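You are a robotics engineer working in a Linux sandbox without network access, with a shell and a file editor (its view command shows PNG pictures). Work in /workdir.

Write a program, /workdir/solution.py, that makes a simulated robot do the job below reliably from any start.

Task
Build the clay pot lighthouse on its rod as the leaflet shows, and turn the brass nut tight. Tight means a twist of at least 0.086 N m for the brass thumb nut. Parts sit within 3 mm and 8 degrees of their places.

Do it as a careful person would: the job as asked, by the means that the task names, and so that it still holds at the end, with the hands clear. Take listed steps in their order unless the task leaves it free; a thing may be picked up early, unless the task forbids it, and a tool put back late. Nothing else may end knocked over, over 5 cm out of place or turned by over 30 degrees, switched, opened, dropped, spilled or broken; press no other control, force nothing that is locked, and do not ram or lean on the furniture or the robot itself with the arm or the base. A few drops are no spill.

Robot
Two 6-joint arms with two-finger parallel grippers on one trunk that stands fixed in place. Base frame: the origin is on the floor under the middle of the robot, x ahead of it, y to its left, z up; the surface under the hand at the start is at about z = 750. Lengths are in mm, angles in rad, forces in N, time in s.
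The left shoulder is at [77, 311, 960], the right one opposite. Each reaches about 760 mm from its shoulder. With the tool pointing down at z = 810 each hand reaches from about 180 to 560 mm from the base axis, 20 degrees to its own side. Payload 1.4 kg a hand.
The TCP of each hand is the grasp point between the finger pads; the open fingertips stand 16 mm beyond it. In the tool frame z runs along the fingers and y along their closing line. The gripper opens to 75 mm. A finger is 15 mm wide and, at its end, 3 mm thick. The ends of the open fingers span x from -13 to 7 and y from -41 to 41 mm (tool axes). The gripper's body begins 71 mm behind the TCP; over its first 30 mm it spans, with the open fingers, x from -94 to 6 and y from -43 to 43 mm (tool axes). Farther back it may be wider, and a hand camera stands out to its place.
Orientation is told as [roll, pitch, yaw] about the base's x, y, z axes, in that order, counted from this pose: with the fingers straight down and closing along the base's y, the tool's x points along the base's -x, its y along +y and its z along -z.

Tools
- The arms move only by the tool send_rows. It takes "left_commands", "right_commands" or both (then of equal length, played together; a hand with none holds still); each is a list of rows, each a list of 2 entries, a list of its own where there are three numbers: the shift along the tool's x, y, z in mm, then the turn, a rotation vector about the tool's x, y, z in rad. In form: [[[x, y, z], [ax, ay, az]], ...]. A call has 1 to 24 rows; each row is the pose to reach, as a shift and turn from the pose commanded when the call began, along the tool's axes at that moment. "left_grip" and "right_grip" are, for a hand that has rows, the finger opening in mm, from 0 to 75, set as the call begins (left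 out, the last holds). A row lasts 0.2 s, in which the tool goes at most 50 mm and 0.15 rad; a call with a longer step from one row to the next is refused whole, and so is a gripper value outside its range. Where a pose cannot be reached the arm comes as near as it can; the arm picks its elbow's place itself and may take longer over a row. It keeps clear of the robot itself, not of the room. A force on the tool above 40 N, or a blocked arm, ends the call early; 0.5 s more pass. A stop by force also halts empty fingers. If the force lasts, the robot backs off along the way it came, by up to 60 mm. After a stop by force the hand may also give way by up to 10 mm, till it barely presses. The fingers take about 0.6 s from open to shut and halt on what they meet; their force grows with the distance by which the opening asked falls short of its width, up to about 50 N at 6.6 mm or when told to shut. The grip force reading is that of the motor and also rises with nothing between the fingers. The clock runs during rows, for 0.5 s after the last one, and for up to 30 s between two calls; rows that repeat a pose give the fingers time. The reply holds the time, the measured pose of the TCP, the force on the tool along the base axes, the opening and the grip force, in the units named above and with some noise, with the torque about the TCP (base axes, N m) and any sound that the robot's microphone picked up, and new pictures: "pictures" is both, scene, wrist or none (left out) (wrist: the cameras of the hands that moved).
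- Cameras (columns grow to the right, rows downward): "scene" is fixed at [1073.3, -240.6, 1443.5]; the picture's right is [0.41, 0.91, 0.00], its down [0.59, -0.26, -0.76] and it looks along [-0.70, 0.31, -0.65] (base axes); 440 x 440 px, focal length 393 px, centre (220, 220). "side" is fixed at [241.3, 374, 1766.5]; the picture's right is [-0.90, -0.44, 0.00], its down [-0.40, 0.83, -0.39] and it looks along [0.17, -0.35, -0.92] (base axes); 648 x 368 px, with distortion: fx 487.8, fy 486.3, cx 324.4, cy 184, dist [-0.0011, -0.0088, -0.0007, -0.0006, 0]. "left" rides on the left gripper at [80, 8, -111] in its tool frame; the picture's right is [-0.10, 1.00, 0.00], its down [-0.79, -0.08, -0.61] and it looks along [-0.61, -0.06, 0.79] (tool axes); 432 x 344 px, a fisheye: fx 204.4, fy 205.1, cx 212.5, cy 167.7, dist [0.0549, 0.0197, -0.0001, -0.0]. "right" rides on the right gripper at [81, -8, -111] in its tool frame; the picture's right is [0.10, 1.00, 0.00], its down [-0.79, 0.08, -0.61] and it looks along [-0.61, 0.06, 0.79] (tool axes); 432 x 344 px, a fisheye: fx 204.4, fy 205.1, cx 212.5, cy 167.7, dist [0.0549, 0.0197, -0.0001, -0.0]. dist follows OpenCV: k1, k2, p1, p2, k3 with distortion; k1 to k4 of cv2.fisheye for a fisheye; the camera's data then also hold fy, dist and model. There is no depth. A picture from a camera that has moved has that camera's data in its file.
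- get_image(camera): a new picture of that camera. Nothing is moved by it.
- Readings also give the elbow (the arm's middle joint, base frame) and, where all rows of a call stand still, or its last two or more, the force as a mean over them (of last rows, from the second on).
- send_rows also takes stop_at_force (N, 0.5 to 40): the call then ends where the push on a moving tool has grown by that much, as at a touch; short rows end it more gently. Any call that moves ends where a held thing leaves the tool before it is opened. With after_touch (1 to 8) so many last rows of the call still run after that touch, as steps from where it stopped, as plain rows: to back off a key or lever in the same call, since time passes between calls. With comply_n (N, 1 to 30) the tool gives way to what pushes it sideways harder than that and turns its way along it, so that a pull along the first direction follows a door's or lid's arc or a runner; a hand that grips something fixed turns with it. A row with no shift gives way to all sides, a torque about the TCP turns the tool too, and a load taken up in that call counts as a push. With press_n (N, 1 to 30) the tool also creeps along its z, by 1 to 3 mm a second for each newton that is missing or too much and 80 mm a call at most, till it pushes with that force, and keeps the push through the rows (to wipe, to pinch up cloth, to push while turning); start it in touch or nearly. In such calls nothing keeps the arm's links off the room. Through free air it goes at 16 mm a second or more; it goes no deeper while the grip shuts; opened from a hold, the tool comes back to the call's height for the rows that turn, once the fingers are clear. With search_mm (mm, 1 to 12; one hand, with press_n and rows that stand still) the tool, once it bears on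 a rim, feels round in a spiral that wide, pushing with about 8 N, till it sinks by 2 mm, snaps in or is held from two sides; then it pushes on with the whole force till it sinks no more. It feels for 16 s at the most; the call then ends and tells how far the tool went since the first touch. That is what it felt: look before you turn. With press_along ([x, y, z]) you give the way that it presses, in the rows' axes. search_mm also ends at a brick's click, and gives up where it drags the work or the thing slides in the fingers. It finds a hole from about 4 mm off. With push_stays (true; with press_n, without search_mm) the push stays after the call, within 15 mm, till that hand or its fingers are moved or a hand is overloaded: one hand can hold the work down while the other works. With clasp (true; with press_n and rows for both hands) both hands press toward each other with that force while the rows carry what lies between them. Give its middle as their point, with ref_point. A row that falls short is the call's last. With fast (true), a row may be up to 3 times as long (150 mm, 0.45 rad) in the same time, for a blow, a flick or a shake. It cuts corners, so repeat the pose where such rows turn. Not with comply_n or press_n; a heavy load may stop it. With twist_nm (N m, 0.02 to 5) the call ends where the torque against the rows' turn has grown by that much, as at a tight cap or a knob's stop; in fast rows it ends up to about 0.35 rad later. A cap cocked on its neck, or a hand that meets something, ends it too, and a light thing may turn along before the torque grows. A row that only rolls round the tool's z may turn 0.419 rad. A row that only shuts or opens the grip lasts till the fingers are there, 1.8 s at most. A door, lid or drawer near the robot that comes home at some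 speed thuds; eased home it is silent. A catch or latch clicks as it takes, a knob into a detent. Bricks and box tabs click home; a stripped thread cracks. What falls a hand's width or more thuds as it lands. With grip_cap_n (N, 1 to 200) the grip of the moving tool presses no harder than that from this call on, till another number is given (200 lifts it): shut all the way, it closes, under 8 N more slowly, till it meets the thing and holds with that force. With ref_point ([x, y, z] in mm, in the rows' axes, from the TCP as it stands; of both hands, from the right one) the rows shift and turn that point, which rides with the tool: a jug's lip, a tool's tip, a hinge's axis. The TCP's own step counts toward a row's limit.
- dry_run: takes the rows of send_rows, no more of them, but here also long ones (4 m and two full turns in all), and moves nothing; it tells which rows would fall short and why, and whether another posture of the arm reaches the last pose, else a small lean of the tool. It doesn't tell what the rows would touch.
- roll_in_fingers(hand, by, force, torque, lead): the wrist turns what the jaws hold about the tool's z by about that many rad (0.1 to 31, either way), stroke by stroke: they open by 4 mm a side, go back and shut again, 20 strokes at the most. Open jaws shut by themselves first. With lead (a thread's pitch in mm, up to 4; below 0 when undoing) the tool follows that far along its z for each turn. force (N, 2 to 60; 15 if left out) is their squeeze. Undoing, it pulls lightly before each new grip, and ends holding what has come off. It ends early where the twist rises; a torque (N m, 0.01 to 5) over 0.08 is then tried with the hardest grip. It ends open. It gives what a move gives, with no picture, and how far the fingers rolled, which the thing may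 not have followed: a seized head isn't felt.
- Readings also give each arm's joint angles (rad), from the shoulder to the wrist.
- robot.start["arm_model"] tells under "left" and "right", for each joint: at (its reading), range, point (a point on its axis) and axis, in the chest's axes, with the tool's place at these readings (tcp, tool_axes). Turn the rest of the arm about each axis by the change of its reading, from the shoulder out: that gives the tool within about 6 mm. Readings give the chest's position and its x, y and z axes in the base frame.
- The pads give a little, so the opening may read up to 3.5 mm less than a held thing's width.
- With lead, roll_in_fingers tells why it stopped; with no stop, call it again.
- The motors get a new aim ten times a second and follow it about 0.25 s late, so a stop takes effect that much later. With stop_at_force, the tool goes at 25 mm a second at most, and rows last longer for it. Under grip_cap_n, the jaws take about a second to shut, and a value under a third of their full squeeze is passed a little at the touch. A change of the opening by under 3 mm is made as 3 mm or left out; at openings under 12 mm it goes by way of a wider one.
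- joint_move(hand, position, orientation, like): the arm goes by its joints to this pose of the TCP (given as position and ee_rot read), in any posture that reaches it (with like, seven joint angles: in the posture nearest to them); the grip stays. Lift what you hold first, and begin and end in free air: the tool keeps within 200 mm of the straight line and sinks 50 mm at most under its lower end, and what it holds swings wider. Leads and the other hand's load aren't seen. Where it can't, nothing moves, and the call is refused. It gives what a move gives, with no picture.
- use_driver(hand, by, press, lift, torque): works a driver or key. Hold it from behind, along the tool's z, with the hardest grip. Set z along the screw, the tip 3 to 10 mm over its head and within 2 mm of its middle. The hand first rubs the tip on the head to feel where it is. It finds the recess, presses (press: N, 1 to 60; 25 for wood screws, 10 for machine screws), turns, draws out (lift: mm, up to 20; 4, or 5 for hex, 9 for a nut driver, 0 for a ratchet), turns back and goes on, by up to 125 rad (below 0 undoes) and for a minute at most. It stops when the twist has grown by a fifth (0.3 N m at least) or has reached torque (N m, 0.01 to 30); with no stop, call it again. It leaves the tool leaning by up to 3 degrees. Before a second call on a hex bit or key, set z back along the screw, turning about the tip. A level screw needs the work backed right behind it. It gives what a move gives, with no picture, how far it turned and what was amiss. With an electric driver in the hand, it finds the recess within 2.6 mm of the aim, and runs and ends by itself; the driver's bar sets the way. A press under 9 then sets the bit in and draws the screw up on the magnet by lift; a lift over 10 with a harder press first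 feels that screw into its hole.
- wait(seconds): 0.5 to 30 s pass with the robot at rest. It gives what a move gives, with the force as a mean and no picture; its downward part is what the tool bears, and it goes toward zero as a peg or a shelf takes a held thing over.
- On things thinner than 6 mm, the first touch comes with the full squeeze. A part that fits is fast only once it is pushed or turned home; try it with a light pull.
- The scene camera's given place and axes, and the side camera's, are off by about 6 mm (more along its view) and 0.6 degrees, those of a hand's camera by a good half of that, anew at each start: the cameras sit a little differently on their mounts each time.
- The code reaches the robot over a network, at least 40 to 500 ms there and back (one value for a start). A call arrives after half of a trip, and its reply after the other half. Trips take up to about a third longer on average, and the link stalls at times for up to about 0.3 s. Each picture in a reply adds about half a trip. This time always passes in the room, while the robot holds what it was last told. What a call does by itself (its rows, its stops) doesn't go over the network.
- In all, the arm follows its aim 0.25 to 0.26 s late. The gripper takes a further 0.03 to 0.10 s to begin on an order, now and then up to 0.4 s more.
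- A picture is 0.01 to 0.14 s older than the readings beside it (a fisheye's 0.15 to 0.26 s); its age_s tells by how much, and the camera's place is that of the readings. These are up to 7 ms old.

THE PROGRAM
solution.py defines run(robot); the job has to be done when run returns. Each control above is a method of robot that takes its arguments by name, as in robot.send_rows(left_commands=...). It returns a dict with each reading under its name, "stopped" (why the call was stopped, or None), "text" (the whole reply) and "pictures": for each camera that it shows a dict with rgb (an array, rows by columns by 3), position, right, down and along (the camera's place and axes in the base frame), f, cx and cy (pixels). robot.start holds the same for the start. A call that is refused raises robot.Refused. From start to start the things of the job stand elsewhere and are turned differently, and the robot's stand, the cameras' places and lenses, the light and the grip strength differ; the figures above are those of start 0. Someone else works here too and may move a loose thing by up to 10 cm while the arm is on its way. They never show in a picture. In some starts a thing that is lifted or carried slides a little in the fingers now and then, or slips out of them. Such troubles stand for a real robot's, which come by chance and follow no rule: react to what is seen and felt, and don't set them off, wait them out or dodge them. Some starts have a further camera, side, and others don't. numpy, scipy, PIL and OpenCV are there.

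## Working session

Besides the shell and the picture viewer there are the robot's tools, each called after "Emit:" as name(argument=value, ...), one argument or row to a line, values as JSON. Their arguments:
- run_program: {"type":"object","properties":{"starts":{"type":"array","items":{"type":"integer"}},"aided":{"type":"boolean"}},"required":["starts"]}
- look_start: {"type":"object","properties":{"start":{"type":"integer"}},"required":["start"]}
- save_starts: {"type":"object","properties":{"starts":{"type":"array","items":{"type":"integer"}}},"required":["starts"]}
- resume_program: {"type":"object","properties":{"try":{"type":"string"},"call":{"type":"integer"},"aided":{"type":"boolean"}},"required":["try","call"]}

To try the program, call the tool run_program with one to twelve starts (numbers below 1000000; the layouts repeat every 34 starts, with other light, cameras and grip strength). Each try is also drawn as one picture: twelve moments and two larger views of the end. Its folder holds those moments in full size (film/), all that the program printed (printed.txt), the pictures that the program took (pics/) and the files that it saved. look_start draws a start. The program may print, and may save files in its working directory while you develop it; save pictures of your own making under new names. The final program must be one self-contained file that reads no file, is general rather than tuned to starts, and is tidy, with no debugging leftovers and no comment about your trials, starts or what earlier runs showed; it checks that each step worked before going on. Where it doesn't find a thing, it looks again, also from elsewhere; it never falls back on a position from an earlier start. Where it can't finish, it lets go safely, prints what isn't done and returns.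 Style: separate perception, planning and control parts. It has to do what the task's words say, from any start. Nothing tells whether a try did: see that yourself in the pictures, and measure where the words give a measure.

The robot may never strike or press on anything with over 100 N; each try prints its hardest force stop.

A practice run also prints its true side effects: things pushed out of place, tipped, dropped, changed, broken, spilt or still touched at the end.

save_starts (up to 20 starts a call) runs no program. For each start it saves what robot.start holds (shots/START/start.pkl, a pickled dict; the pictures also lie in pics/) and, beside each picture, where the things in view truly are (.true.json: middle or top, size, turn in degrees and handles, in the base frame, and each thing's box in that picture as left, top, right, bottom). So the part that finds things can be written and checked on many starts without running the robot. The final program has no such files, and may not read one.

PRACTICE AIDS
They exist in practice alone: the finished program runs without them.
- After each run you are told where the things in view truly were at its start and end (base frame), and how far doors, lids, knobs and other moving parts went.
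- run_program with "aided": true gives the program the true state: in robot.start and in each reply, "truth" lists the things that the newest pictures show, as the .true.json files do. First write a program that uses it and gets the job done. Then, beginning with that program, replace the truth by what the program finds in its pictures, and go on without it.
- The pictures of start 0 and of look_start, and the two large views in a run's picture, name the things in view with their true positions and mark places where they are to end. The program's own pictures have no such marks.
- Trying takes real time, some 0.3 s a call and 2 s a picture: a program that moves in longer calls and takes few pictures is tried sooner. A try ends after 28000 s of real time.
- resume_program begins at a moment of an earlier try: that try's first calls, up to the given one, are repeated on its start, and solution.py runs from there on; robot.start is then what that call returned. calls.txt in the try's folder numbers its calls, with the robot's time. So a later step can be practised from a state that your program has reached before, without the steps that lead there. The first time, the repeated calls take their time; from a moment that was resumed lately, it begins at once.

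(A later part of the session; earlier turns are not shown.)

```bash
cd /workdir && cat src/4_view.py
```

```text
# Mean and spread of log(red / green), log(blue / green) and log(green), less those of the board.
PALETTE = {
    "white": ((0.22, 0.14, -0.1), (0.05, 0.07, 0.42)),
    "black": ((0.17, 0.19, -1.0), (0.065, 0.09, 0.35)),
    "tan": ((0.34, -0.1, -0.27), (0.06, 0.085, 0.38)),
    "brown": ((0.45, -0.1, -0.88), (0.085, 0.1, 0.33)),
    "red": ((1.13, 0.08, -1.08), (0.21, 0.12, 0.4)),
    "yellow": ((0.34, -0.88, -0.03), (0.06, 0.33, 0.42)),
    "brass": ((0.42, -0.67, -0.4), (0.1, 0.27, 0.42)),
    "olive": ((0.24, -0.9, -0.8), (0.075, 0.3, 0.3)),      # brass that mirrors the board
    "blue": ((-0.12, 0.5, -0.38), (0.075, 0.11, 0.37)),
}
BOARD_COLOUR = np.float32((92.5, 101, 65))      # in a picture without a colour cast
BOARD_GRID = np.array(list(itertools.product(range(-155, 160, 10), range(-335, 340, 10), [0])), float)
WORK_AREA = np.array(list(itertools.product(range(170, 800, 10), range(-550, 550, 10), [BOARD_TOP])))


def moved_by(nudges, pixels, change):
    """The pixels of a body's points (first axis) for each nudge of it (second axis)."""
    return pixels[:, None] + np.swapaxes(change @ nudges.T, 1, 2)


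class View:
    """One picture with its camera model, and what can be measured in it."""

    def __init__(self, camera, picture, world, board_colours):
        self.camera, self.picture = camera + " camera", picture
        self.hand = camera if camera in HANDS else None
        if self.hand:
            world.set_reading(camera, picture_pose(picture) @ inverse(world.anchor[self.camera]))
        self.readings, self.openings = dict(world.reading), dict(world.opening)
        self.pose = world.pose(self.camera)
        self.image = cv2.GaussianBlur(picture["rgb"].astype(np.float32), (0, 0), 0.6)
        self.mask_robot(world)
        balanced = self._without_cast(world, board_colours)
        red, green, blue = np.moveaxis(np.log((balanced + 8) / (BOARD_COLOUR + 8)), 2, 0)
        red, blue = red - green, blue - green
        self.tones = np.dstack([red, blue, green])
        self.greenness = balanced @ np.float32([-0.7, 1, -0.3])
        self.on_board = (0.7 * red + 0.3 * blue < 0.076) & (blue < 0.3) & (red < 0.11)
        across, down = (cv2.Sobel(self.image, -1, *order) / 8 for order in ((1, 0), (0, 1)))
        tensor = np.dstack([(across * across).sum(2), (across * down).sum(2), (down * down).sum(2)])
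        self.tensor = cv2.GaussianBlur(tensor, (0, 0), 0.8)
        self.likeness_maps = {}

    def _without_cast(self, world, board_colours):
        """The image with the board brought to its usual colour; the greenest of what may be board tells its own."""
        points, greenest = (place(world.pose("board"), BOARD_GRID), 0.7) if "board" in world.shape else (WORK_AREA, 0.12)
        points = points[self.shows(points)]
        if len(points) > 150:
            colours = self.sample(self.image, self.project(points))
            greenness = np.log(colours + 8) @ (-0.7, 1, -0.3)
            board_colours[self.camera] = np.median(colours[greenness >= np.quantile(greenness, 1 - greenest)], 0)
        return self.image * (BOARD_COLOUR / (board_colours.get(self.camera, BOARD_COLOUR) + 0.1))

    def project(self, points, eye=None):
        eye = self.pose if eye is None else eye
        seen = (points - eye[:3, 3]) @ eye[:3, :3]
        off_axis, k = np.hypot(seen[..., 0], seen[..., 1]) + 1e-9, self.picture.get("dist")
        if self.picture.get("model") == "fisheye":
            angle = np.arctan2(off_axis, seen[..., 2])
            flat = seen[..., :2] * (angle * np.polyval([*k[::-1], 1], angle ** 2) / off_axis)[..., None]
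        else:
            flat = seen[..., :2] / np.maximum(seen[..., 2:], 1)
            if k is not None:
                square = np.minimum(np.sum(flat ** 2, -1, keepdims=True), 1.5)
                skewed = 2 * flat * (flat @ [k[3], k[2]])[..., None] + square * [k[3], k[2]]
                flat = flat * np.polyval([k[4], k[1], k[0], 1], square) + skewed
        focal = self.picture["f"], self.picture.get("fy", self.picture["f"])
        return flat * focal + (self.picture["cx"], self.picture["cy"])

    @staticmethod
    def sample(image, pixels, way=cv2.INTER_LINEAR):
        grid = pixels.reshape(len(pixels), -1, 2).astype(np.float32)
        return cv2.remap(image, grid, None, way).reshape(pixels.shape[:-1] + image.shape[2:])

    def mask_robot(self, world):
        """Note for each pixel how far it sees before the robot is in the way."""
        rows, columns = self.image.shape[:2]
        self.free = np.zeros((rows, columns), np.float32)
        self.free[4:-4, 4:-4] = np.inf
        for hand in HANDS:
            frames = world.links(hand, joints_for(SHOULDER[hand], self.readings[hand]))
            hulls = [place(frames[-1], corners) for corners in on_fingers(FINGER_CORNERS, self.openings[hand])]
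            if hand == self.hand:
                own = world.pose(hand) @ inverse(frames[-1])
                for hull in hulls + [place(frames[-1], PALM_CORNERS)]:
                    self._cover(self.project(place(own, hull)), 0)
                continue
            for hull in hulls:
                self._cover(self.project(hull), length(hull.mean(0) - self.pose[:3, 3]) - 25)
            ring = turn(Z, np.arange(10) * np.pi / 5)[:, :3, 0]
            for centre, radius in zip(*arm_balls(frames)):
                way = centre - self.pose[:3, 3]
                if way @ self.pose[:3, 2] > 0.2 * length(way):
                    self._cover(self.project(place(pose_along(way, centre), radius * ring)), length(way))
        for piece in PLATFORM_PIECES:
            if np.all((piece - self.pose[:3, 3]) @ self.pose[:3, 2] > 0):
                self._cover(self.project(piece), length(piece - self.pose[:3, 3]).max())
        if self.hand:
            v, u = np.mgrid[:rows, :columns]
            self.free[np.hypot(u - columns / 2, v - rows / 2) > 0.54 * columns] = 0

    def _cover(self, pixels, distance):
        patch = np.zeros(self.free.shape, np.uint8)
        hull = cv2.convexHull(np.clip(pixels, -2000, 2000).round().astype(np.int32))
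        cv2.polylines(cv2.fillConvexPoly(patch, hull, 1), [hull], True, 1, 2)
        self.free[(patch > 0) & (self.free > distance)] = distance

    def shows(self, points, blockers=(), eye=None):
        """Which points are in the picture and hidden neither by the robot nor by the blockers."""
        centre = (self.pose if eye is None else eye)[:3, 3]
        if not len(points):
            return np.zeros(0, bool)
        seen = self.sample(self.free, self.project(points, eye), cv2.INTER_NEAREST) > length(points - centre)
        for shape, pose in blockers:
            way, middle = unit(points - centre), place(pose, shape.middle)[0] - centre
            near = seen & (length(np.cross(way, middle)) < shape.extent)
            if near.any():
                back = inverse(pose)
                seen[near] = ~shape.hides(place(back, points[near]), place(back, centre)[0])
        return seen

    def pixel_size(self, shape, pose):
        return length(place(pose, shape.middle)[0] - self.pose[:3, 3]) / self.picture["f"]

    def outline(self, shape, pose, blockers=(), eye=None):
        """The visible edge points of a body and their tangents, in its own frame."""
        centre = (self.pose if eye is None else eye)[:3, 3]
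        points, tangents = shape.outline(place(inverse(pose), centre)[0], 2.5 * self.pixel_size(shape, pose))
        seen = self.shows(place(pose, points), blockers, eye)
        return points[seen], tangents[seen]

    def skin(self, shape, pose, blockers=()):
        """The visible points on a body's faces, and the share of the faces that they stand for."""
        points = place(pose, shape.skin(place(inverse(pose), self.pose[:3, 3])[0]))
        seen = self.shows(points, blockers)
        return points[seen], seen.mean() if len(seen) else 0.0

    def linearise(self, points, pose, eye=None):
        """The pixels of points, and their change with a nudge of the body that bears them."""
        pixels = self.project(points[:, None] + np.vstack([np.zeros(3), 0.1 * np.eye(3)]), eye)
        by_shift = np.swapaxes(pixels[:, 1:] - pixels[:, :1], 1, 2) / 0.1
        return pixels[:, 0], np.concatenate([by_shift, np.cross((points - pose[:3, 3])[:, None], by_shift)], 2)

    def edge_lines(self, outline, pose, eye=None):
        """Pixels, their change with a nudge, and outward normals of an outline."""
        pixels, change = self.linearise(place(pose, outline[0]), pose, eye)
        along = unit(np.einsum("nij,nj->ni", change[..., :3], outline[1] @ pose[:3, :3].T))
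        normals = np.c_[-along[:, 1], along[:, 0]]
        return pixels, change, normals

    def seek_edges(self, pixels, normals, window, board):
        """How far along each normal the nearest good edge lies, and how sure it is."""
        steps = np.arange(-window - 1, window + 1.01, 0.5)
        line = pixels[:, None] + normals[:, None] * steps[:, None]
        beside = normals[:, None, ::-1] * (1, -1)
        image = self.greenness[..., None] if board else self.image
        profile = sum(self.sample(image, line + k * beside, cv2.INTER_CUBIC) for k in (-1, 0, 0, 1)) / 4
        if board:
            profile = cv2.GaussianBlur(profile, (0, 1), max(window / 5, 0.1))
            slope = 2 * max(window / 8, 1) * (profile[:, :-2] - profile[:, 2:])
        else:
            slope = length(profile[:, 2:] - profile[:, :-2])
        before, here, after = slope[:, :-2], slope[:, 1:-1], slope[:, 2:]
        merit = np.minimum(here, 25) * np.exp(-(steps[2:-2] / window) ** 2) * ((here >= before) & (here > after))
        best = np.arange(len(pixels)), merit.argmax(1)
        bend = np.minimum(before[best] - 2 * here[best] + after[best], -1e-6)
        offset = steps[2:-2][best[1]] + np.clip(0.25 * (before[best] - after[best]) / bend, -0.5, 0.5)
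        return offset, np.clip((here[best] - 2.5) / 8, 0, 1) * (merit[best] > 0)

    def measure(self, shape, outline, pose, eye, window, play=0.15):
        """What the edges tell about a nudge of the body: information, pull and the share that fits."""
        pixels, change, normals = self.edge_lines(outline, pose, eye)
        centre = self.project(place(pose, shape.middle), eye)
        normals *= np.where(np.sum(normals * (pixels - centre), 1) < 0, -1, 1)[:, None]
        offset, sure = self.seek_edges(pixels, normals, window, shape is BOARD)
        # The last three unknowns are a shift and a swelling of the outline that no pose explains.
        rows = np.c_[np.einsum("ni,nij->nj", normals, change), normals, np.ones(len(pixels))]
        slack = np.diag(np.r_[np.zeros(6), 1 / np.square([play, play, 0.25])])
        noise = max(0.5, window / 4)
        weights = sure / (1 + (offset / (0.4 * window)) ** 2) ** 2 / noise ** 2
        full, pull = rows.T @ (rows * weights[:, None]) + slack, rows.T @ (weights * offset)
        fold = full[:6, 6:] @ np.linalg.inv(full[6:, 6:])
        tolerance = np.clip(0.9 / self.pixel_size(shape, pose), 0.9, 1.8)
        fit = np.mean(np.minimum(2 * sure, 1) * np.exp(-(offset / tolerance) ** 2))
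        return full[:6, :6] - fold @ full[6:, :6], pull[:6] - fold @ pull[6:], fit

    def seek_rod(self, pose, blockers, reach):
        """A point on the rod's last bare stretch, the way across the line of sight, and how far that way it shows."""
        eye = self.pose[:3, 3]
        axis = place(pose, np.outer(np.arange(20, ROD_TOP, 0.7), UP))
        across = unit(np.cross(UP, pose[:3, 3] - eye))
        for beside in (across, -across, unit(eye - axis[-1])):
            axis = axis[self.shows(axis + (ROD.radius + 0.3) * beside, blockers)]
        if len(axis) < 20:
            return None
        axis, steps = axis[-60:], np.arange(-reach - 8, reach + 8, 0.25)
        strip = self.sample(self.image, self.project(axis[:, None] + steps[:, None] * across), cv2.INTER_CUBIC)
        slopes = np.minimum(length(np.gradient(strip, 0.25, axis=1)), 25).mean(0)
        offsets = np.arange(-reach, reach, 0.05)
        flanks, outside = (np.array([np.interp(offsets + side * radius, steps, slopes) for side in (-1, 1)])
                           for radius in (ROD.radius, ROD.radius + 1.9))
        merits = np.sum(flanks - outside, 0)
        best = merits.argmax()
        plain = merits[best] > 12 + reach / 4 and flanks[:, best].min() > 5      # a wide search meets more look-alikes
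        return (axis.mean(0), across, offsets[best]) if plain else None

    def likeness(self, colours):
        """For each pixel, how well it matches one of these colours."""
        if colours not in self.likeness_maps:
            misfit = np.min([np.square((self.tones - np.float32(mean)) / np.float32(deviation)).sum(2)
                             for mean, deviation in map(PALETTE.get, colours)], 0)
            self.likeness_maps[colours] = 1 / (1 + np.square(misfit / 7))
        return self.likeness_maps[colours]

    def rate(self, shape, colours, pose, nudges, blockers):
        """Edge support, own colour and colour round about for nudges of a body, its visible share and edge count."""
        outline, (skin, share) = self.outline(shape, pose, blockers), self.skin(shape, pose, blockers)
        ratings, count = np.zeros((3, len(nudges))), len(outline[0])
        if count < 8:
            return ratings, 0.0, count
        pixels, change, normals = self.edge_lines(outline, pose)
        moved = moved_by(nudges, pixels, change)
        ratings[0] = self.edge_support(moved, normals)
        if len(skin) < 3:
            return ratings, 0.0, count
        rim = cv2.convexHull(pixels.astype(np.float32), returnPoints=False)[:, 0]
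        outward = unit(pixels[rim] - self.project(place(pose, shape.middle)))
        inside = moved_by(nudges, *self.linearise(skin, pose))
        ratings[1:] = [self.sample(self.likeness(colours), where).mean(0)
                       for where in (inside, moved[rim] + 3 * outward[:, None])]
        return ratings, share, count

    def rate_hole(self, pose, nudges):
        """Credit for a dark spot where the nut's hole faces the camera, as its outline is much alike from all sides."""
        if unit(pose[:3, 3] - self.pose[:3, 3]) @ pose[:3, 2] < 0.3:
            return 0.0
        pixels, change = self.linearise(place(pose, NUT_MOUTH), pose)
        hole, *around = self.sample(self.tones, moved_by(nudges, pixels, change))[..., 2]
        return np.clip(0.6 * (np.quantile(around, 0.25, axis=0) - hole) - 0.1, 0, 0.3)

    def edge_support(self, pixels, normals):
        """The mean strength of edges that run as expected, for each placing (second axis) of an outline."""
        uu, uv, vv = np.moveaxis(self.sample(self.tensor, pixels), -1, 0)
        a, b = normals[:, :1], normals[:, 1:]
        return np.mean(np.maximum(2 * (uu * a * a + 2 * uv * a * b + vv * b * b) - uu - vv, 0) / (uu + vv + 12), 0)
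```

```bash
cd /workdir && cat src/5_perceive.py
```

```text
DEBUG = []
LOG = lambda *a: None
LEAST_MERIT, SURE_MERIT = 0.45, 0.75
STILL = np.zeros((1, 6))
ROD_SIGHT, ROD_NOISE = 200.0, 0.3      # from this near, a hand's camera tells the rod's place this well


class Perception:
    """Finds the things in pictures and keeps the world up to date."""

    def __init__(self, start):
        self.world = World(start)
        self.board_colours = {}     # as each camera last showed it
        self.misses = dict.fromkeys(SHAPES, 0)      # pictures in a row that should have shown a body
        self.letdowns = {name: [] for name in SHAPES}      # places at which it was not when seen from near by
        self.tumbled = set()

    def view(self, camera, picture):
        return View(camera, picture, self.world, self.board_colours)

    def blockers(self, but=None):
        world = self.world
        return [(shape, world.pose(name)) for name, shape in world.shape.items()
                if name != but and isinstance(shape, Solid)]

    def find_board(self, views):
        """Lay the board's outline over the green that the pictures show at its height."""
        cell = 8.0
        grid = np.stack(np.meshgrid(np.arange(0, 1000, cell), np.arange(-800, 800, cell), [BOARD_TOP]), -1)[:, :, 0]
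        green = np.any([view.sample(view.on_board.astype(np.float32), view.project(grid)) > 0.5 for view in views], 0)
        points, best = grid[green], (0, None)
        for heading in np.arange(-90, 90, 1.5) * DEG:
            local = place(turn(Z, -heading), points)[:, :2]
            edges = np.arange(-1300, 1300, cell)
            counts = np.histogram2d(*local.T, (edges, edges))[0]
            covered = cv2.boxFilter(counts, -1, tuple(int(2 * half / cell) | 1 for half in BOARD_HALF[::-1]),
                                    normalize=False, borderType=cv2.BORDER_CONSTANT)
            if covered.max() > best[0]:
                centre = edges[0] + cell * (np.argwhere(covered > 0.995 * covered.max()).mean(0) + 0.5)
                best = covered.max(), turn(Z, heading) @ shift(*centre, BOARD_TOP)
        if best[0] * cell ** 2 < np.prod(BOARD_HALF):
            return False
        self.world.put("board", best[1], spread((25, 25, 0), (0, 0, 3)), shape=BOARD)
        return True

    def _fit(self, view, name, windows, first_guess=np.zeros(6), least_fit=0.3, outline=None):
        """Fit a body's edges to the picture, and take the result in if enough of them are there."""
        world, shape, blockers = self.world, self.world.shape[name], self.blockers(name)

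        def measure(pose, eye, window):
            edges = outline or view.outline(shape, pose, blockers, eye)
            if len(edges[0]) < 8:
                return np.zeros((6, 6)), np.zeros(6), 0.0
            return view.measure(shape, edges, pose, eye, window)

        fit, state, cov = world.update(name, view.camera, first_guess, measure, windows)
        if fit >= least_fit:
            world.state, world.cov = state, cov
            view.pose = world.pose(view.camera)
        return fit

    def fit_fingers(self, hand, pictures):
        """Learn where a hand's camera sits from its open fingers, which stay sharp in the mean picture."""
        view = self.view(hand, {**pictures[-1], "rgb": np.mean([picture["rgb"] for picture in pictures], 0)})
        return self._fit(view, hand + " fingers", (12, 9, 7, 5, 3, 2, 2), least_fit=0.6,
                         outline=OPEN_FINGERS.outline(None, 3.0))

    def revisit(self, view):
        """Put the world back to the readings at which the picture was taken."""
        if view.hand:
            self.world.set_reading(view.hand, view.readings[view.hand])
        view.pose = self.world.pose(view.camera)

    def fit_board(self, view):
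        world = self.world
        pose = world.pose("board")
        outline = view.outline(BOARD, pose)
        if len(outline[0]) < 20:
            return 0.0
        change = view.edge_lines(outline, pose)[1]
        doubt = np.sqrt(np.einsum("nij,jk,nik->n", change, world.doubt("board", view.camera), change).max())
        windows = [w for w in (48, 32, 22, 15, 10, 7, 5, 3) if w < 2.5 * doubt] + [3, 2, 2]
        return self._fit(view, "board", windows, least_fit=0.4)

    def fit_body(self, view, name):
        """Look for a body near where it is expected; None if the picture cannot show it."""
        world, shape = self.world, self.world.shape[name]
        pose, doubt = world.pose(name), world.doubt(name, view.camera)
        pixel, change = view.linearise(place(pose, shape.middle), pose)
        if not np.all(np.abs(pixel[0] - np.array(view.free.shape[::-1]) / 2) < view.free.shape[::-1]):
            return None
        scatter = change[0] @ doubt @ change[0].T
        deviations, axes = np.linalg.eigh(scatter + 0.1 * np.eye(2))
        counts = np.clip(np.ceil(3.5 * np.sqrt(deviations)), 1, 24).astype(int)
        steps = np.array(list(itertools.product(*(np.linspace(-3.5, 3.5, 2 * n + 1) for n in counts))))
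        nudges = (steps * np.sqrt(deviations)) @ axes.T @ np.linalg.solve(scatter + 0.1 * np.eye(2), change[0] @ doubt)
        (edges, own, around), share, count = view.rate(shape, COLOURS[name], pose, nudges, self.blockers(name))
        large = count >= 30      # then the edges alone can tell, whatever shade does to the colours
        if share < 0.2 and not large:
            return None
        best = np.argmax(edges + 0.5 * (own - around) - 0.01 * np.sum(steps ** 2, 1))
        swing = np.sqrt(np.trace(doubt[3:, 3:])) * shape.extent / view.pixel_size(shape, pose)
        windows = [w for w in (8, 6, 4) if w < 2 * swing] + [3, 2, 2]
        least = 0.4 if own[best] > 0.3 else 0.58
        found = (large or own[best] > 0.3) and self._fit(view, name, windows, nudges[best], least) >= least
        if DEBUG: DEBUG.append((name, view.camera, share, edges[best], own[best], around[best], found))
        return found if found or share > 0.7 else None

    def fit_rod(self, view):
        """Take in where the rod shows from near by, also if the base has been shoved aside."""
        world, pose, blockers = self.world, self.world.pose(BASE), self.blockers(BASE)
        near = length(place(pose, ROD_TOP * UP)[0] - view.pose[:3, 3]) < ROD_SIGHT
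        found = near and (view.seek_rod(pose, blockers, 4) or view.seek_rod(pose, blockers, 30))
        if found:
            point, across, offset = found
            LOG("rod", round(offset, 1))
            row = np.r_[across, np.cross(point - pose[:3, 3], across)]
            told = np.outer(row, row) / ROD_NOISE ** 2, row * offset / ROD_NOISE ** 2, 1.0
            world.loosen(BASE, max(abs(offset) - 2, 0) * spread((1, 1, 0), 0))
            _, world.state, world.cov = world.update(BASE, view.camera, np.zeros(6), lambda *_: told, [None])
            view.pose = world.pose(view.camera)

    def track(self, view, first=()):
        """Take in all that a picture shows; gives the names of the bodies seen."""
        world, seen = self.world, set()
        self.fit_board(view)
        bodies = [name for name in COLOURS if name in world.shape and (world.parent[name] != BASE or name in first)]
        for name in sorted(bodies, key=lambda name: name not in first):
            if name == BASE:
                self.fit_rod(view)
            found = self.fit_body(view, name)
            if found is not None:
                self.misses[name] = 0 if found else self.misses[name] + 1
            if found:
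                seen.add(name)
        return seen

    def ground(self, point):
        """The height of the top under a point, and the way out over the board's nearest edge."""
        board = self.world.pose("board")
        local = place(inverse(board), point)[0, :2]
        beyond = np.abs(local) - BOARD_HALF
        side = beyond.argmax()
        return TABLE_TOP if beyond[side] > 0 else BOARD_TOP, abs(beyond[side]), np.sign(local[side]) * board[:3, side]

    def spots(self, name, shape, views, count):
        """Places on and round the board where the views agree on a patch of the body's colour."""
        cell, reach, board = 3.0, BOARD_HALF + 130, self.world.pose("board")
        flat = np.dstack(np.meshgrid(np.arange(-reach[0], reach[0], cell), np.arange(-reach[1], reach[1], cell)))
        off_board = np.clip(np.max(np.abs(flat) - BOARD_HALF, -1) / shape.radius, 0, 1)
        heights = min(shape.height / 2 - 2, shape.radius) - (BOARD_TOP - TABLE_TOP) * off_board
        grid = place(board, np.dstack([flat, heights]))
        votes, weights = np.zeros(grid.shape[:2]), np.zeros(grid.shape[:2])
        for view in views:
            eye = view.pose[:3, 3]
            pixels, distance = view.project(grid), length(grid - eye)
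            weight = (view.sample(view.free, pixels, cv2.INTER_NEAREST) > distance) * view.picture["f"] / distance
            vote = view.sample(view.likeness(COLOURS[name][:1]), pixels)
            # A colour that is common beside the board tells little there.
            behind = eye + (grid - eye) * (eye[2] - BOARD_TOP) / (eye[2] - grid[..., 2:])
            beside = np.any(np.abs(place(inverse(board), behind)[..., :2]) > BOARD_HALF - 2, -1)
            if np.any(beside & (weight > 0)):
                vote[beside] *= (1 - vote[beside & (weight > 0)].mean()) ** 2
            votes, weights = votes + weight * vote, weights + weight
        votes /= weights + 0.15
        inner, outer = (cv2.GaussianBlur(votes, (0, 0), k * shape.radius / cell) for k in (0.4, 1.3))
        patch, spots = (inner - 0.9 * outer) * (grid[..., 0] > PLATFORM_FRONT + 5), []
        for other in self.world.shape.keys() & COLOURS.keys() - {name}:
            if self.world.parent[other] is None:
                patch[SHAPES[other].distance(place(inverse(self.world.pose(other)), grid)) < 3] = 0
        for _ in range(count):
            best = np.unravel_index(patch.argmax(), patch.shape)
            if patch[best] < 0.06:
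                break
            spots.append(grid[best])
            patch[length(grid - grid[best]) < shape.radius + 12] = 0
        return spots

    def outlines(self, name, shape, views, count):
        """Places beside the board where the views agree on the upright body's outline, as the cloth may share its colour."""
        blockers, tile, found = self.blockers(name), 40, []
        steps = np.arange(1.5 - tile / 2, tile / 2, 3.0)
        nudges = np.array([(x, y, 0, 0, 0, 0) for x in steps for y in steps])
        for local in itertools.product(*(np.arange(-reach, reach + 1, tile) for reach in BOARD_HALF + 110)):
            pose = shift(*place(self.world.pose("board"), np.r_[local, 0])[0, :2], TABLE_TOP)
            beside = np.any(np.abs(local) > BOARD_HALF) and pose[0, 3] > PLATFORM_FRONT
            nearest = beside and self._best_views(shape, pose, views, blockers)[:5]
            if nearest:
                merits = self._merit(name, pose, nearest, blockers, nudges)
                found.append((merits.max(), place(nudged(pose, nudges[merits.argmax()]), shape.middle)[0]))
        return [spot for _, spot in sorted(found, key=lambda entry: -entry[0])[:count]]

    def attitudes(self, name, shape, spot):
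        """Poses in which a body could rest at a spot, each with its freedom and how unusual it is."""
        top, to_edge, outward = self.ground(spot)
        at_edge = to_edge < 1.3 * shape.extent and name != BASE
        reversible = name in REVERSIBLE
        leans = [lean for lean in shape.resting_leans() if name != BASE and 0 < lean < (2 if reversible else 4)]
        options = [(0.0, 0.0, top, 0.0)]
        rare = 0.04 if top < BOARD_TOP or name in self.tumbled else 0.15
        for lean in leans:
            headings = np.arange(0, 180 if reversible else 360, 22.5) if lean < 3.1 else [0]
            overturned = (lean > 2.1) * (0.25 if name not in self.tumbled else 0.06 if name == NUT.name else 0.12)
            options += [(lean, heading * DEG, top, rare + overturned) for heading in headings]
        if at_edge:
            heading = np.arctan2(outward[1], outward[0])
            options.append((0.0, 0.0, BOARD_TOP + TABLE_TOP - top, 0.02))
            options += [(lean * DEG, heading, TABLE_TOP, 0.03) for lean in (13, 22, 33, 45, 65)]
        for lean, heading, top, unusual in options:
            axis = turn(Z, heading)[:3, :3] @ (np.sin(lean), 0, np.cos(lean))
            pose = pose_along(axis, (*spot[:2], top + shape.depth(lean))) @ shift(*-shape.middle)
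            lying = 0.1 < lean < 3.1
            if at_edge and lean > 0:
                freedom = spread(4, (9, 9, 9))
            else:
                rocking = 7 if lean > 2.1 else 1
                freedom = spread((5, 5, 3), (rocking, rocking, 12)) if lying else spread((5, 5, 0.4), 0.2)
            yield pose, freedom, unusual

    def _merit(self, name, pose, views, blockers, nudges=STILL):
        """How well a pose, or each nudge of it, explains the views, of which some may be blocked."""
        shape, merits, weights = SHAPES[name], [], []
        for view in views:
            (edges, own, around), share, count = view.rate(shape, COLOURS[name], pose, nudges, blockers)
            if nudges is STILL and share > 0:
                edges = (edges + view.measure(shape, view.outline(shape, pose, blockers), pose, view.pose, 2)[2]) / 2
            merit = edges * np.minimum(own / 0.6 + np.clip(count / 100 - 0.3, 0, 0.8), 1) + 0.5 * (own - around)
            merits.append(merit + (view.rate_hole(pose, nudges) if shape is NUT.shape else 0))
            weights.append(share / view.pixel_size(shape, pose) * (0.4 + max(merit.max(), 0)))
        return np.dot(weights, merits) / (sum(weights) + 0.02)

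    def _settle_pose(self, shape, guess, freedom, views, blockers):
        """Fit one pose to the edges of several views whose cameras are known."""
        pose, prior = guess, np.diag(1 / np.square(freedom + 1e-6))
        for window in (4, 3, 2, 2):
            information, pull = prior.copy(), -prior @ difference(pose, guess)
            for view in views:
                outline = view.outline(shape, pose, blockers)
                if len(outline[0]) >= 8:
                    more, harder, _ = view.measure(shape, outline, pose, view.pose, window, play=0.6)
                    information, pull = information + more, pull + harder
            pose = nudged(pose, np.linalg.solve(information, pull))
        return pose

    def _sunk(self, shape, pose):
        """How deep a body at this pose would reach into the board or the table."""
        rims = place(pose, shape.rims)
        in_board = -BOARD_SLAB.distance(place(inverse(self.world.pose("board")), rims))
        return np.maximum(in_board, TABLE_TOP - rims[:, 2]).max()

    @staticmethod
    def _best_views(shape, pose, views, blockers):
        """The views that would show a body at this pose, those that show it largest first."""
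        worth = [view.skin(shape, pose, blockers)[1] / view.pixel_size(shape, pose) for view in views]
        return [views[k] for k in np.argsort(worth)[::-1] if worth[k] > 0]

    def examine(self, name, attitudes, views):
        """The merit, pose and freedom of the best of these ways for a body to be; the first is the usual one."""
        shape, blockers, usual = SHAPES[name], self.blockers(name), attitudes[0][0]
        views = self._best_views(shape, usual, views, blockers)[:6]
        if not views:
            return 0.0, usual, RESTING_SPREAD
        steps = np.arange(-1, 1.001, 1 / round(2 + 0.3 * shape.radius)) * (5 + 0.7 * shape.radius)
        nudges = np.array([(x, y, 0, 0, 0, 0) for x in steps for y in steps])
        tried = []
        for pose, freedom, unusual in attitudes:
            merits = self._merit(name, pose, views, blockers, nudges)
            tried.append((merits.max() - unusual, nudged(pose, nudges[merits.argmax()]), freedom, unusual))
            if tried[0][0] > 1.1 or len(tried) > 1 and max(entry[0] for entry in tried) < 0.15:
                break
        ranked, results = sorted(tried[1:], key=lambda entry: -entry[0]), []
        rivals = sum(entry[0] > max(ranked[0][0] - 0.15, LEAST_MERIT) for entry in ranked)
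        for _, guess, freedom, unusual in ranked[:np.clip(rivals, 3, 20)] + tried[:1]:
            pose = self._settle_pose(shape, guess, freedom, views, blockers)
            unusual += 0.04 * max(self._sunk(shape, pose) - 2.5, 0)
            results.append((self._merit(name, pose, views, blockers)[0] - unusual, pose, freedom))
        return max(results, key=lambda entry: entry[0])

    def _offers(self, name, views):
        """The merit, pose and freedom of each place at which a body might be."""
        shape, part, offers = SHAPES[name], self.world.due(), []
        is_due = name != BASE and part and part.name == name
        if is_due and name in self.tumbled:
            base = self.world.pose(BASE)
            offers.append(self.examine(name, [(base @ shift(z=part.seat), spread((1.5, 1.5, 3), 2), 0.05)], views))
            if part.bore or part is NUT:       # these may rest on the rod's tip
                offers.append(self.examine(name, [(base @ shift(z=ROD_TOP - part.bore), spread(5, 10), 0.1)], views))
        for propose in [self.spots] + [self.outlines] * bool(is_due):
            for spot in propose(name, shape, views, 6):
                merit, pose, freedom = self.examine(name, list(self.attitudes(name, shape, spot)), views)
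                letdowns = sum(length(place(pose, shape.middle)[0] - at) < 30 for at in self.letdowns[name])
                offers.append((merit - 0.12 * letdowns, pose, freedom))
                if offers[-1][0] > 1.0:
                    break
            if any(offer[0] > SURE_MERIT for offer in offers):
                break
        return offers

    def search(self, names, views, least=LEAST_MERIT):
        """Find bodies on or near the board; a known one moves only to a sure place. Gives the names found."""
        world, found = self.world, set()
        known = {name: world.shape.pop(name) for name in names if name in world.shape}
        offers = [(name, *offer) for name in names for offer in self._offers(name, views)]
        if DEBUG: DEBUG.append(offers)
        LOG("offers", [(name[:9], [round(offer[1], 2) for offer in offers if offer[0] == name]) for name in names])
        for name, merit, pose, freedom in sorted(offers, key=lambda offer: -offer[1]):
            middle = place(pose, SHAPES[name].middle)
            taken = any(SHAPES[other].distance(place(inverse(world.pose(other)), middle)) < 4 for other in found)
            if name not in found and not taken and merit > (SURE_MERIT if name in known else least):
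                self._accept(name, pose, freedom)
                found.add(name)
        world.shape.update(known)
        self.misses.update(dict.fromkeys(names, 0))
        return found

    def _accept(self, name, pose, freedom):
        part, parent = self.world.due(), None
        if part and part.name == name:
            miss = (inverse(self.world.pose(BASE)) @ pose)[:3, 3] - (0, 0, part.seat + 2)
            parent = BASE if length(miss) < 7 else None
        self.world.put(name, pose, np.minimum(freedom, spread(2.5, 6)), parent, STAND if name == BASE else SHAPES[name])
        self.misses[name] = 0

    def lose(self, name):
        """Note that a part is not where it was thought to be, and may have fallen over."""
        self.world.forget(name)
        self.tumbled.add(name)

    def astray(self):
        """The loose bodies that are missing, or that the pictures keep failing to show."""
        return [name for name in SHAPES
                if name not in self.world.shape or self.world.parent[name] is None and self.misses[name] >= 3]

    def confirm(self, name, near_view, other_views):
        """Check from near by that a part is there, and how it stands or lies."""
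        world, shape = self.world, SHAPES[name]
        pose = world.pose(name)
        middle = place(pose, shape.middle)[0]
        attitudes = list(self.attitudes(name, shape, middle))
        if pose[2, 2] < 0.99 or middle[2] > BOARD_TOP + 60:
            attitudes.insert(1, (pose, spread(3, 6), 0.05))
        merit, best, freedom = self.examine(name, attitudes, [near_view] + other_views)
        blockers = self.blockers(name)
        in_sight = bool(near_view.skin(shape, best, blockers)[1] > 0.4)
        near_merit = self._merit(name, best, [near_view], blockers)[0] if in_sight else merit
        LOG(f"confirm {name} merit {merit:.2f} near {near_merit:.2f} axis {best[:3, 2].round(2)} was {pose[:3, 2].round(2)} off {(place(best, shape.middle)[0] - middle).round(1)}")
        if min(merit, near_merit) < LEAST_MERIT:
            self.letdowns[name] += [middle] * in_sight
            return False
        same_way = best[:3, 2] @ pose[:3, 2]
        if (abs(same_way) if name in REVERSIBLE else same_way) < np.cos(7 * DEG) or self.misses[name] or length(place(best, shape.middle)[0] - middle) > 5:
            self._accept(name, best, freedom)
            self.fit_body(near_view, name)
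        return True

    def learn_arm(self, views):
        """Learn an arm's errors from the board; one view alone can mislead, so each has a turn at being the first."""
        world, outcomes = self.world, []
        hand, now, state, cov = views[0].hand, dict(world.reading), world.state, world.cov
        for first in range(len(views)):
            world.state, world.cov, world.reading, total = state.copy(), cov.copy(), dict(now), 0.0
            for view in views[first:] + views[:first]:
                self.revisit(view)
                total += self.fit_board(view)
            world.set_reading(hand, now[hand])
            outcomes.append((total, world.state, world.cov))
        LOG("learn", hand, [round(outcome[0], 2) for outcome in outcomes])
        _, world.state, world.cov = max(outcomes, key=lambda outcome: outcome[0])

    def calibrate(self, views):
        """Take in the board and the bodies of earlier pictures."""
        now = dict(self.world.reading)
        self.world.cov *= 2      # the same pictures may have been taken in before
        for view in views:
            self.revisit(view)
            self.track(view)
        for hand in HANDS:
            self.world.set_reading(hand, now[hand])
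```

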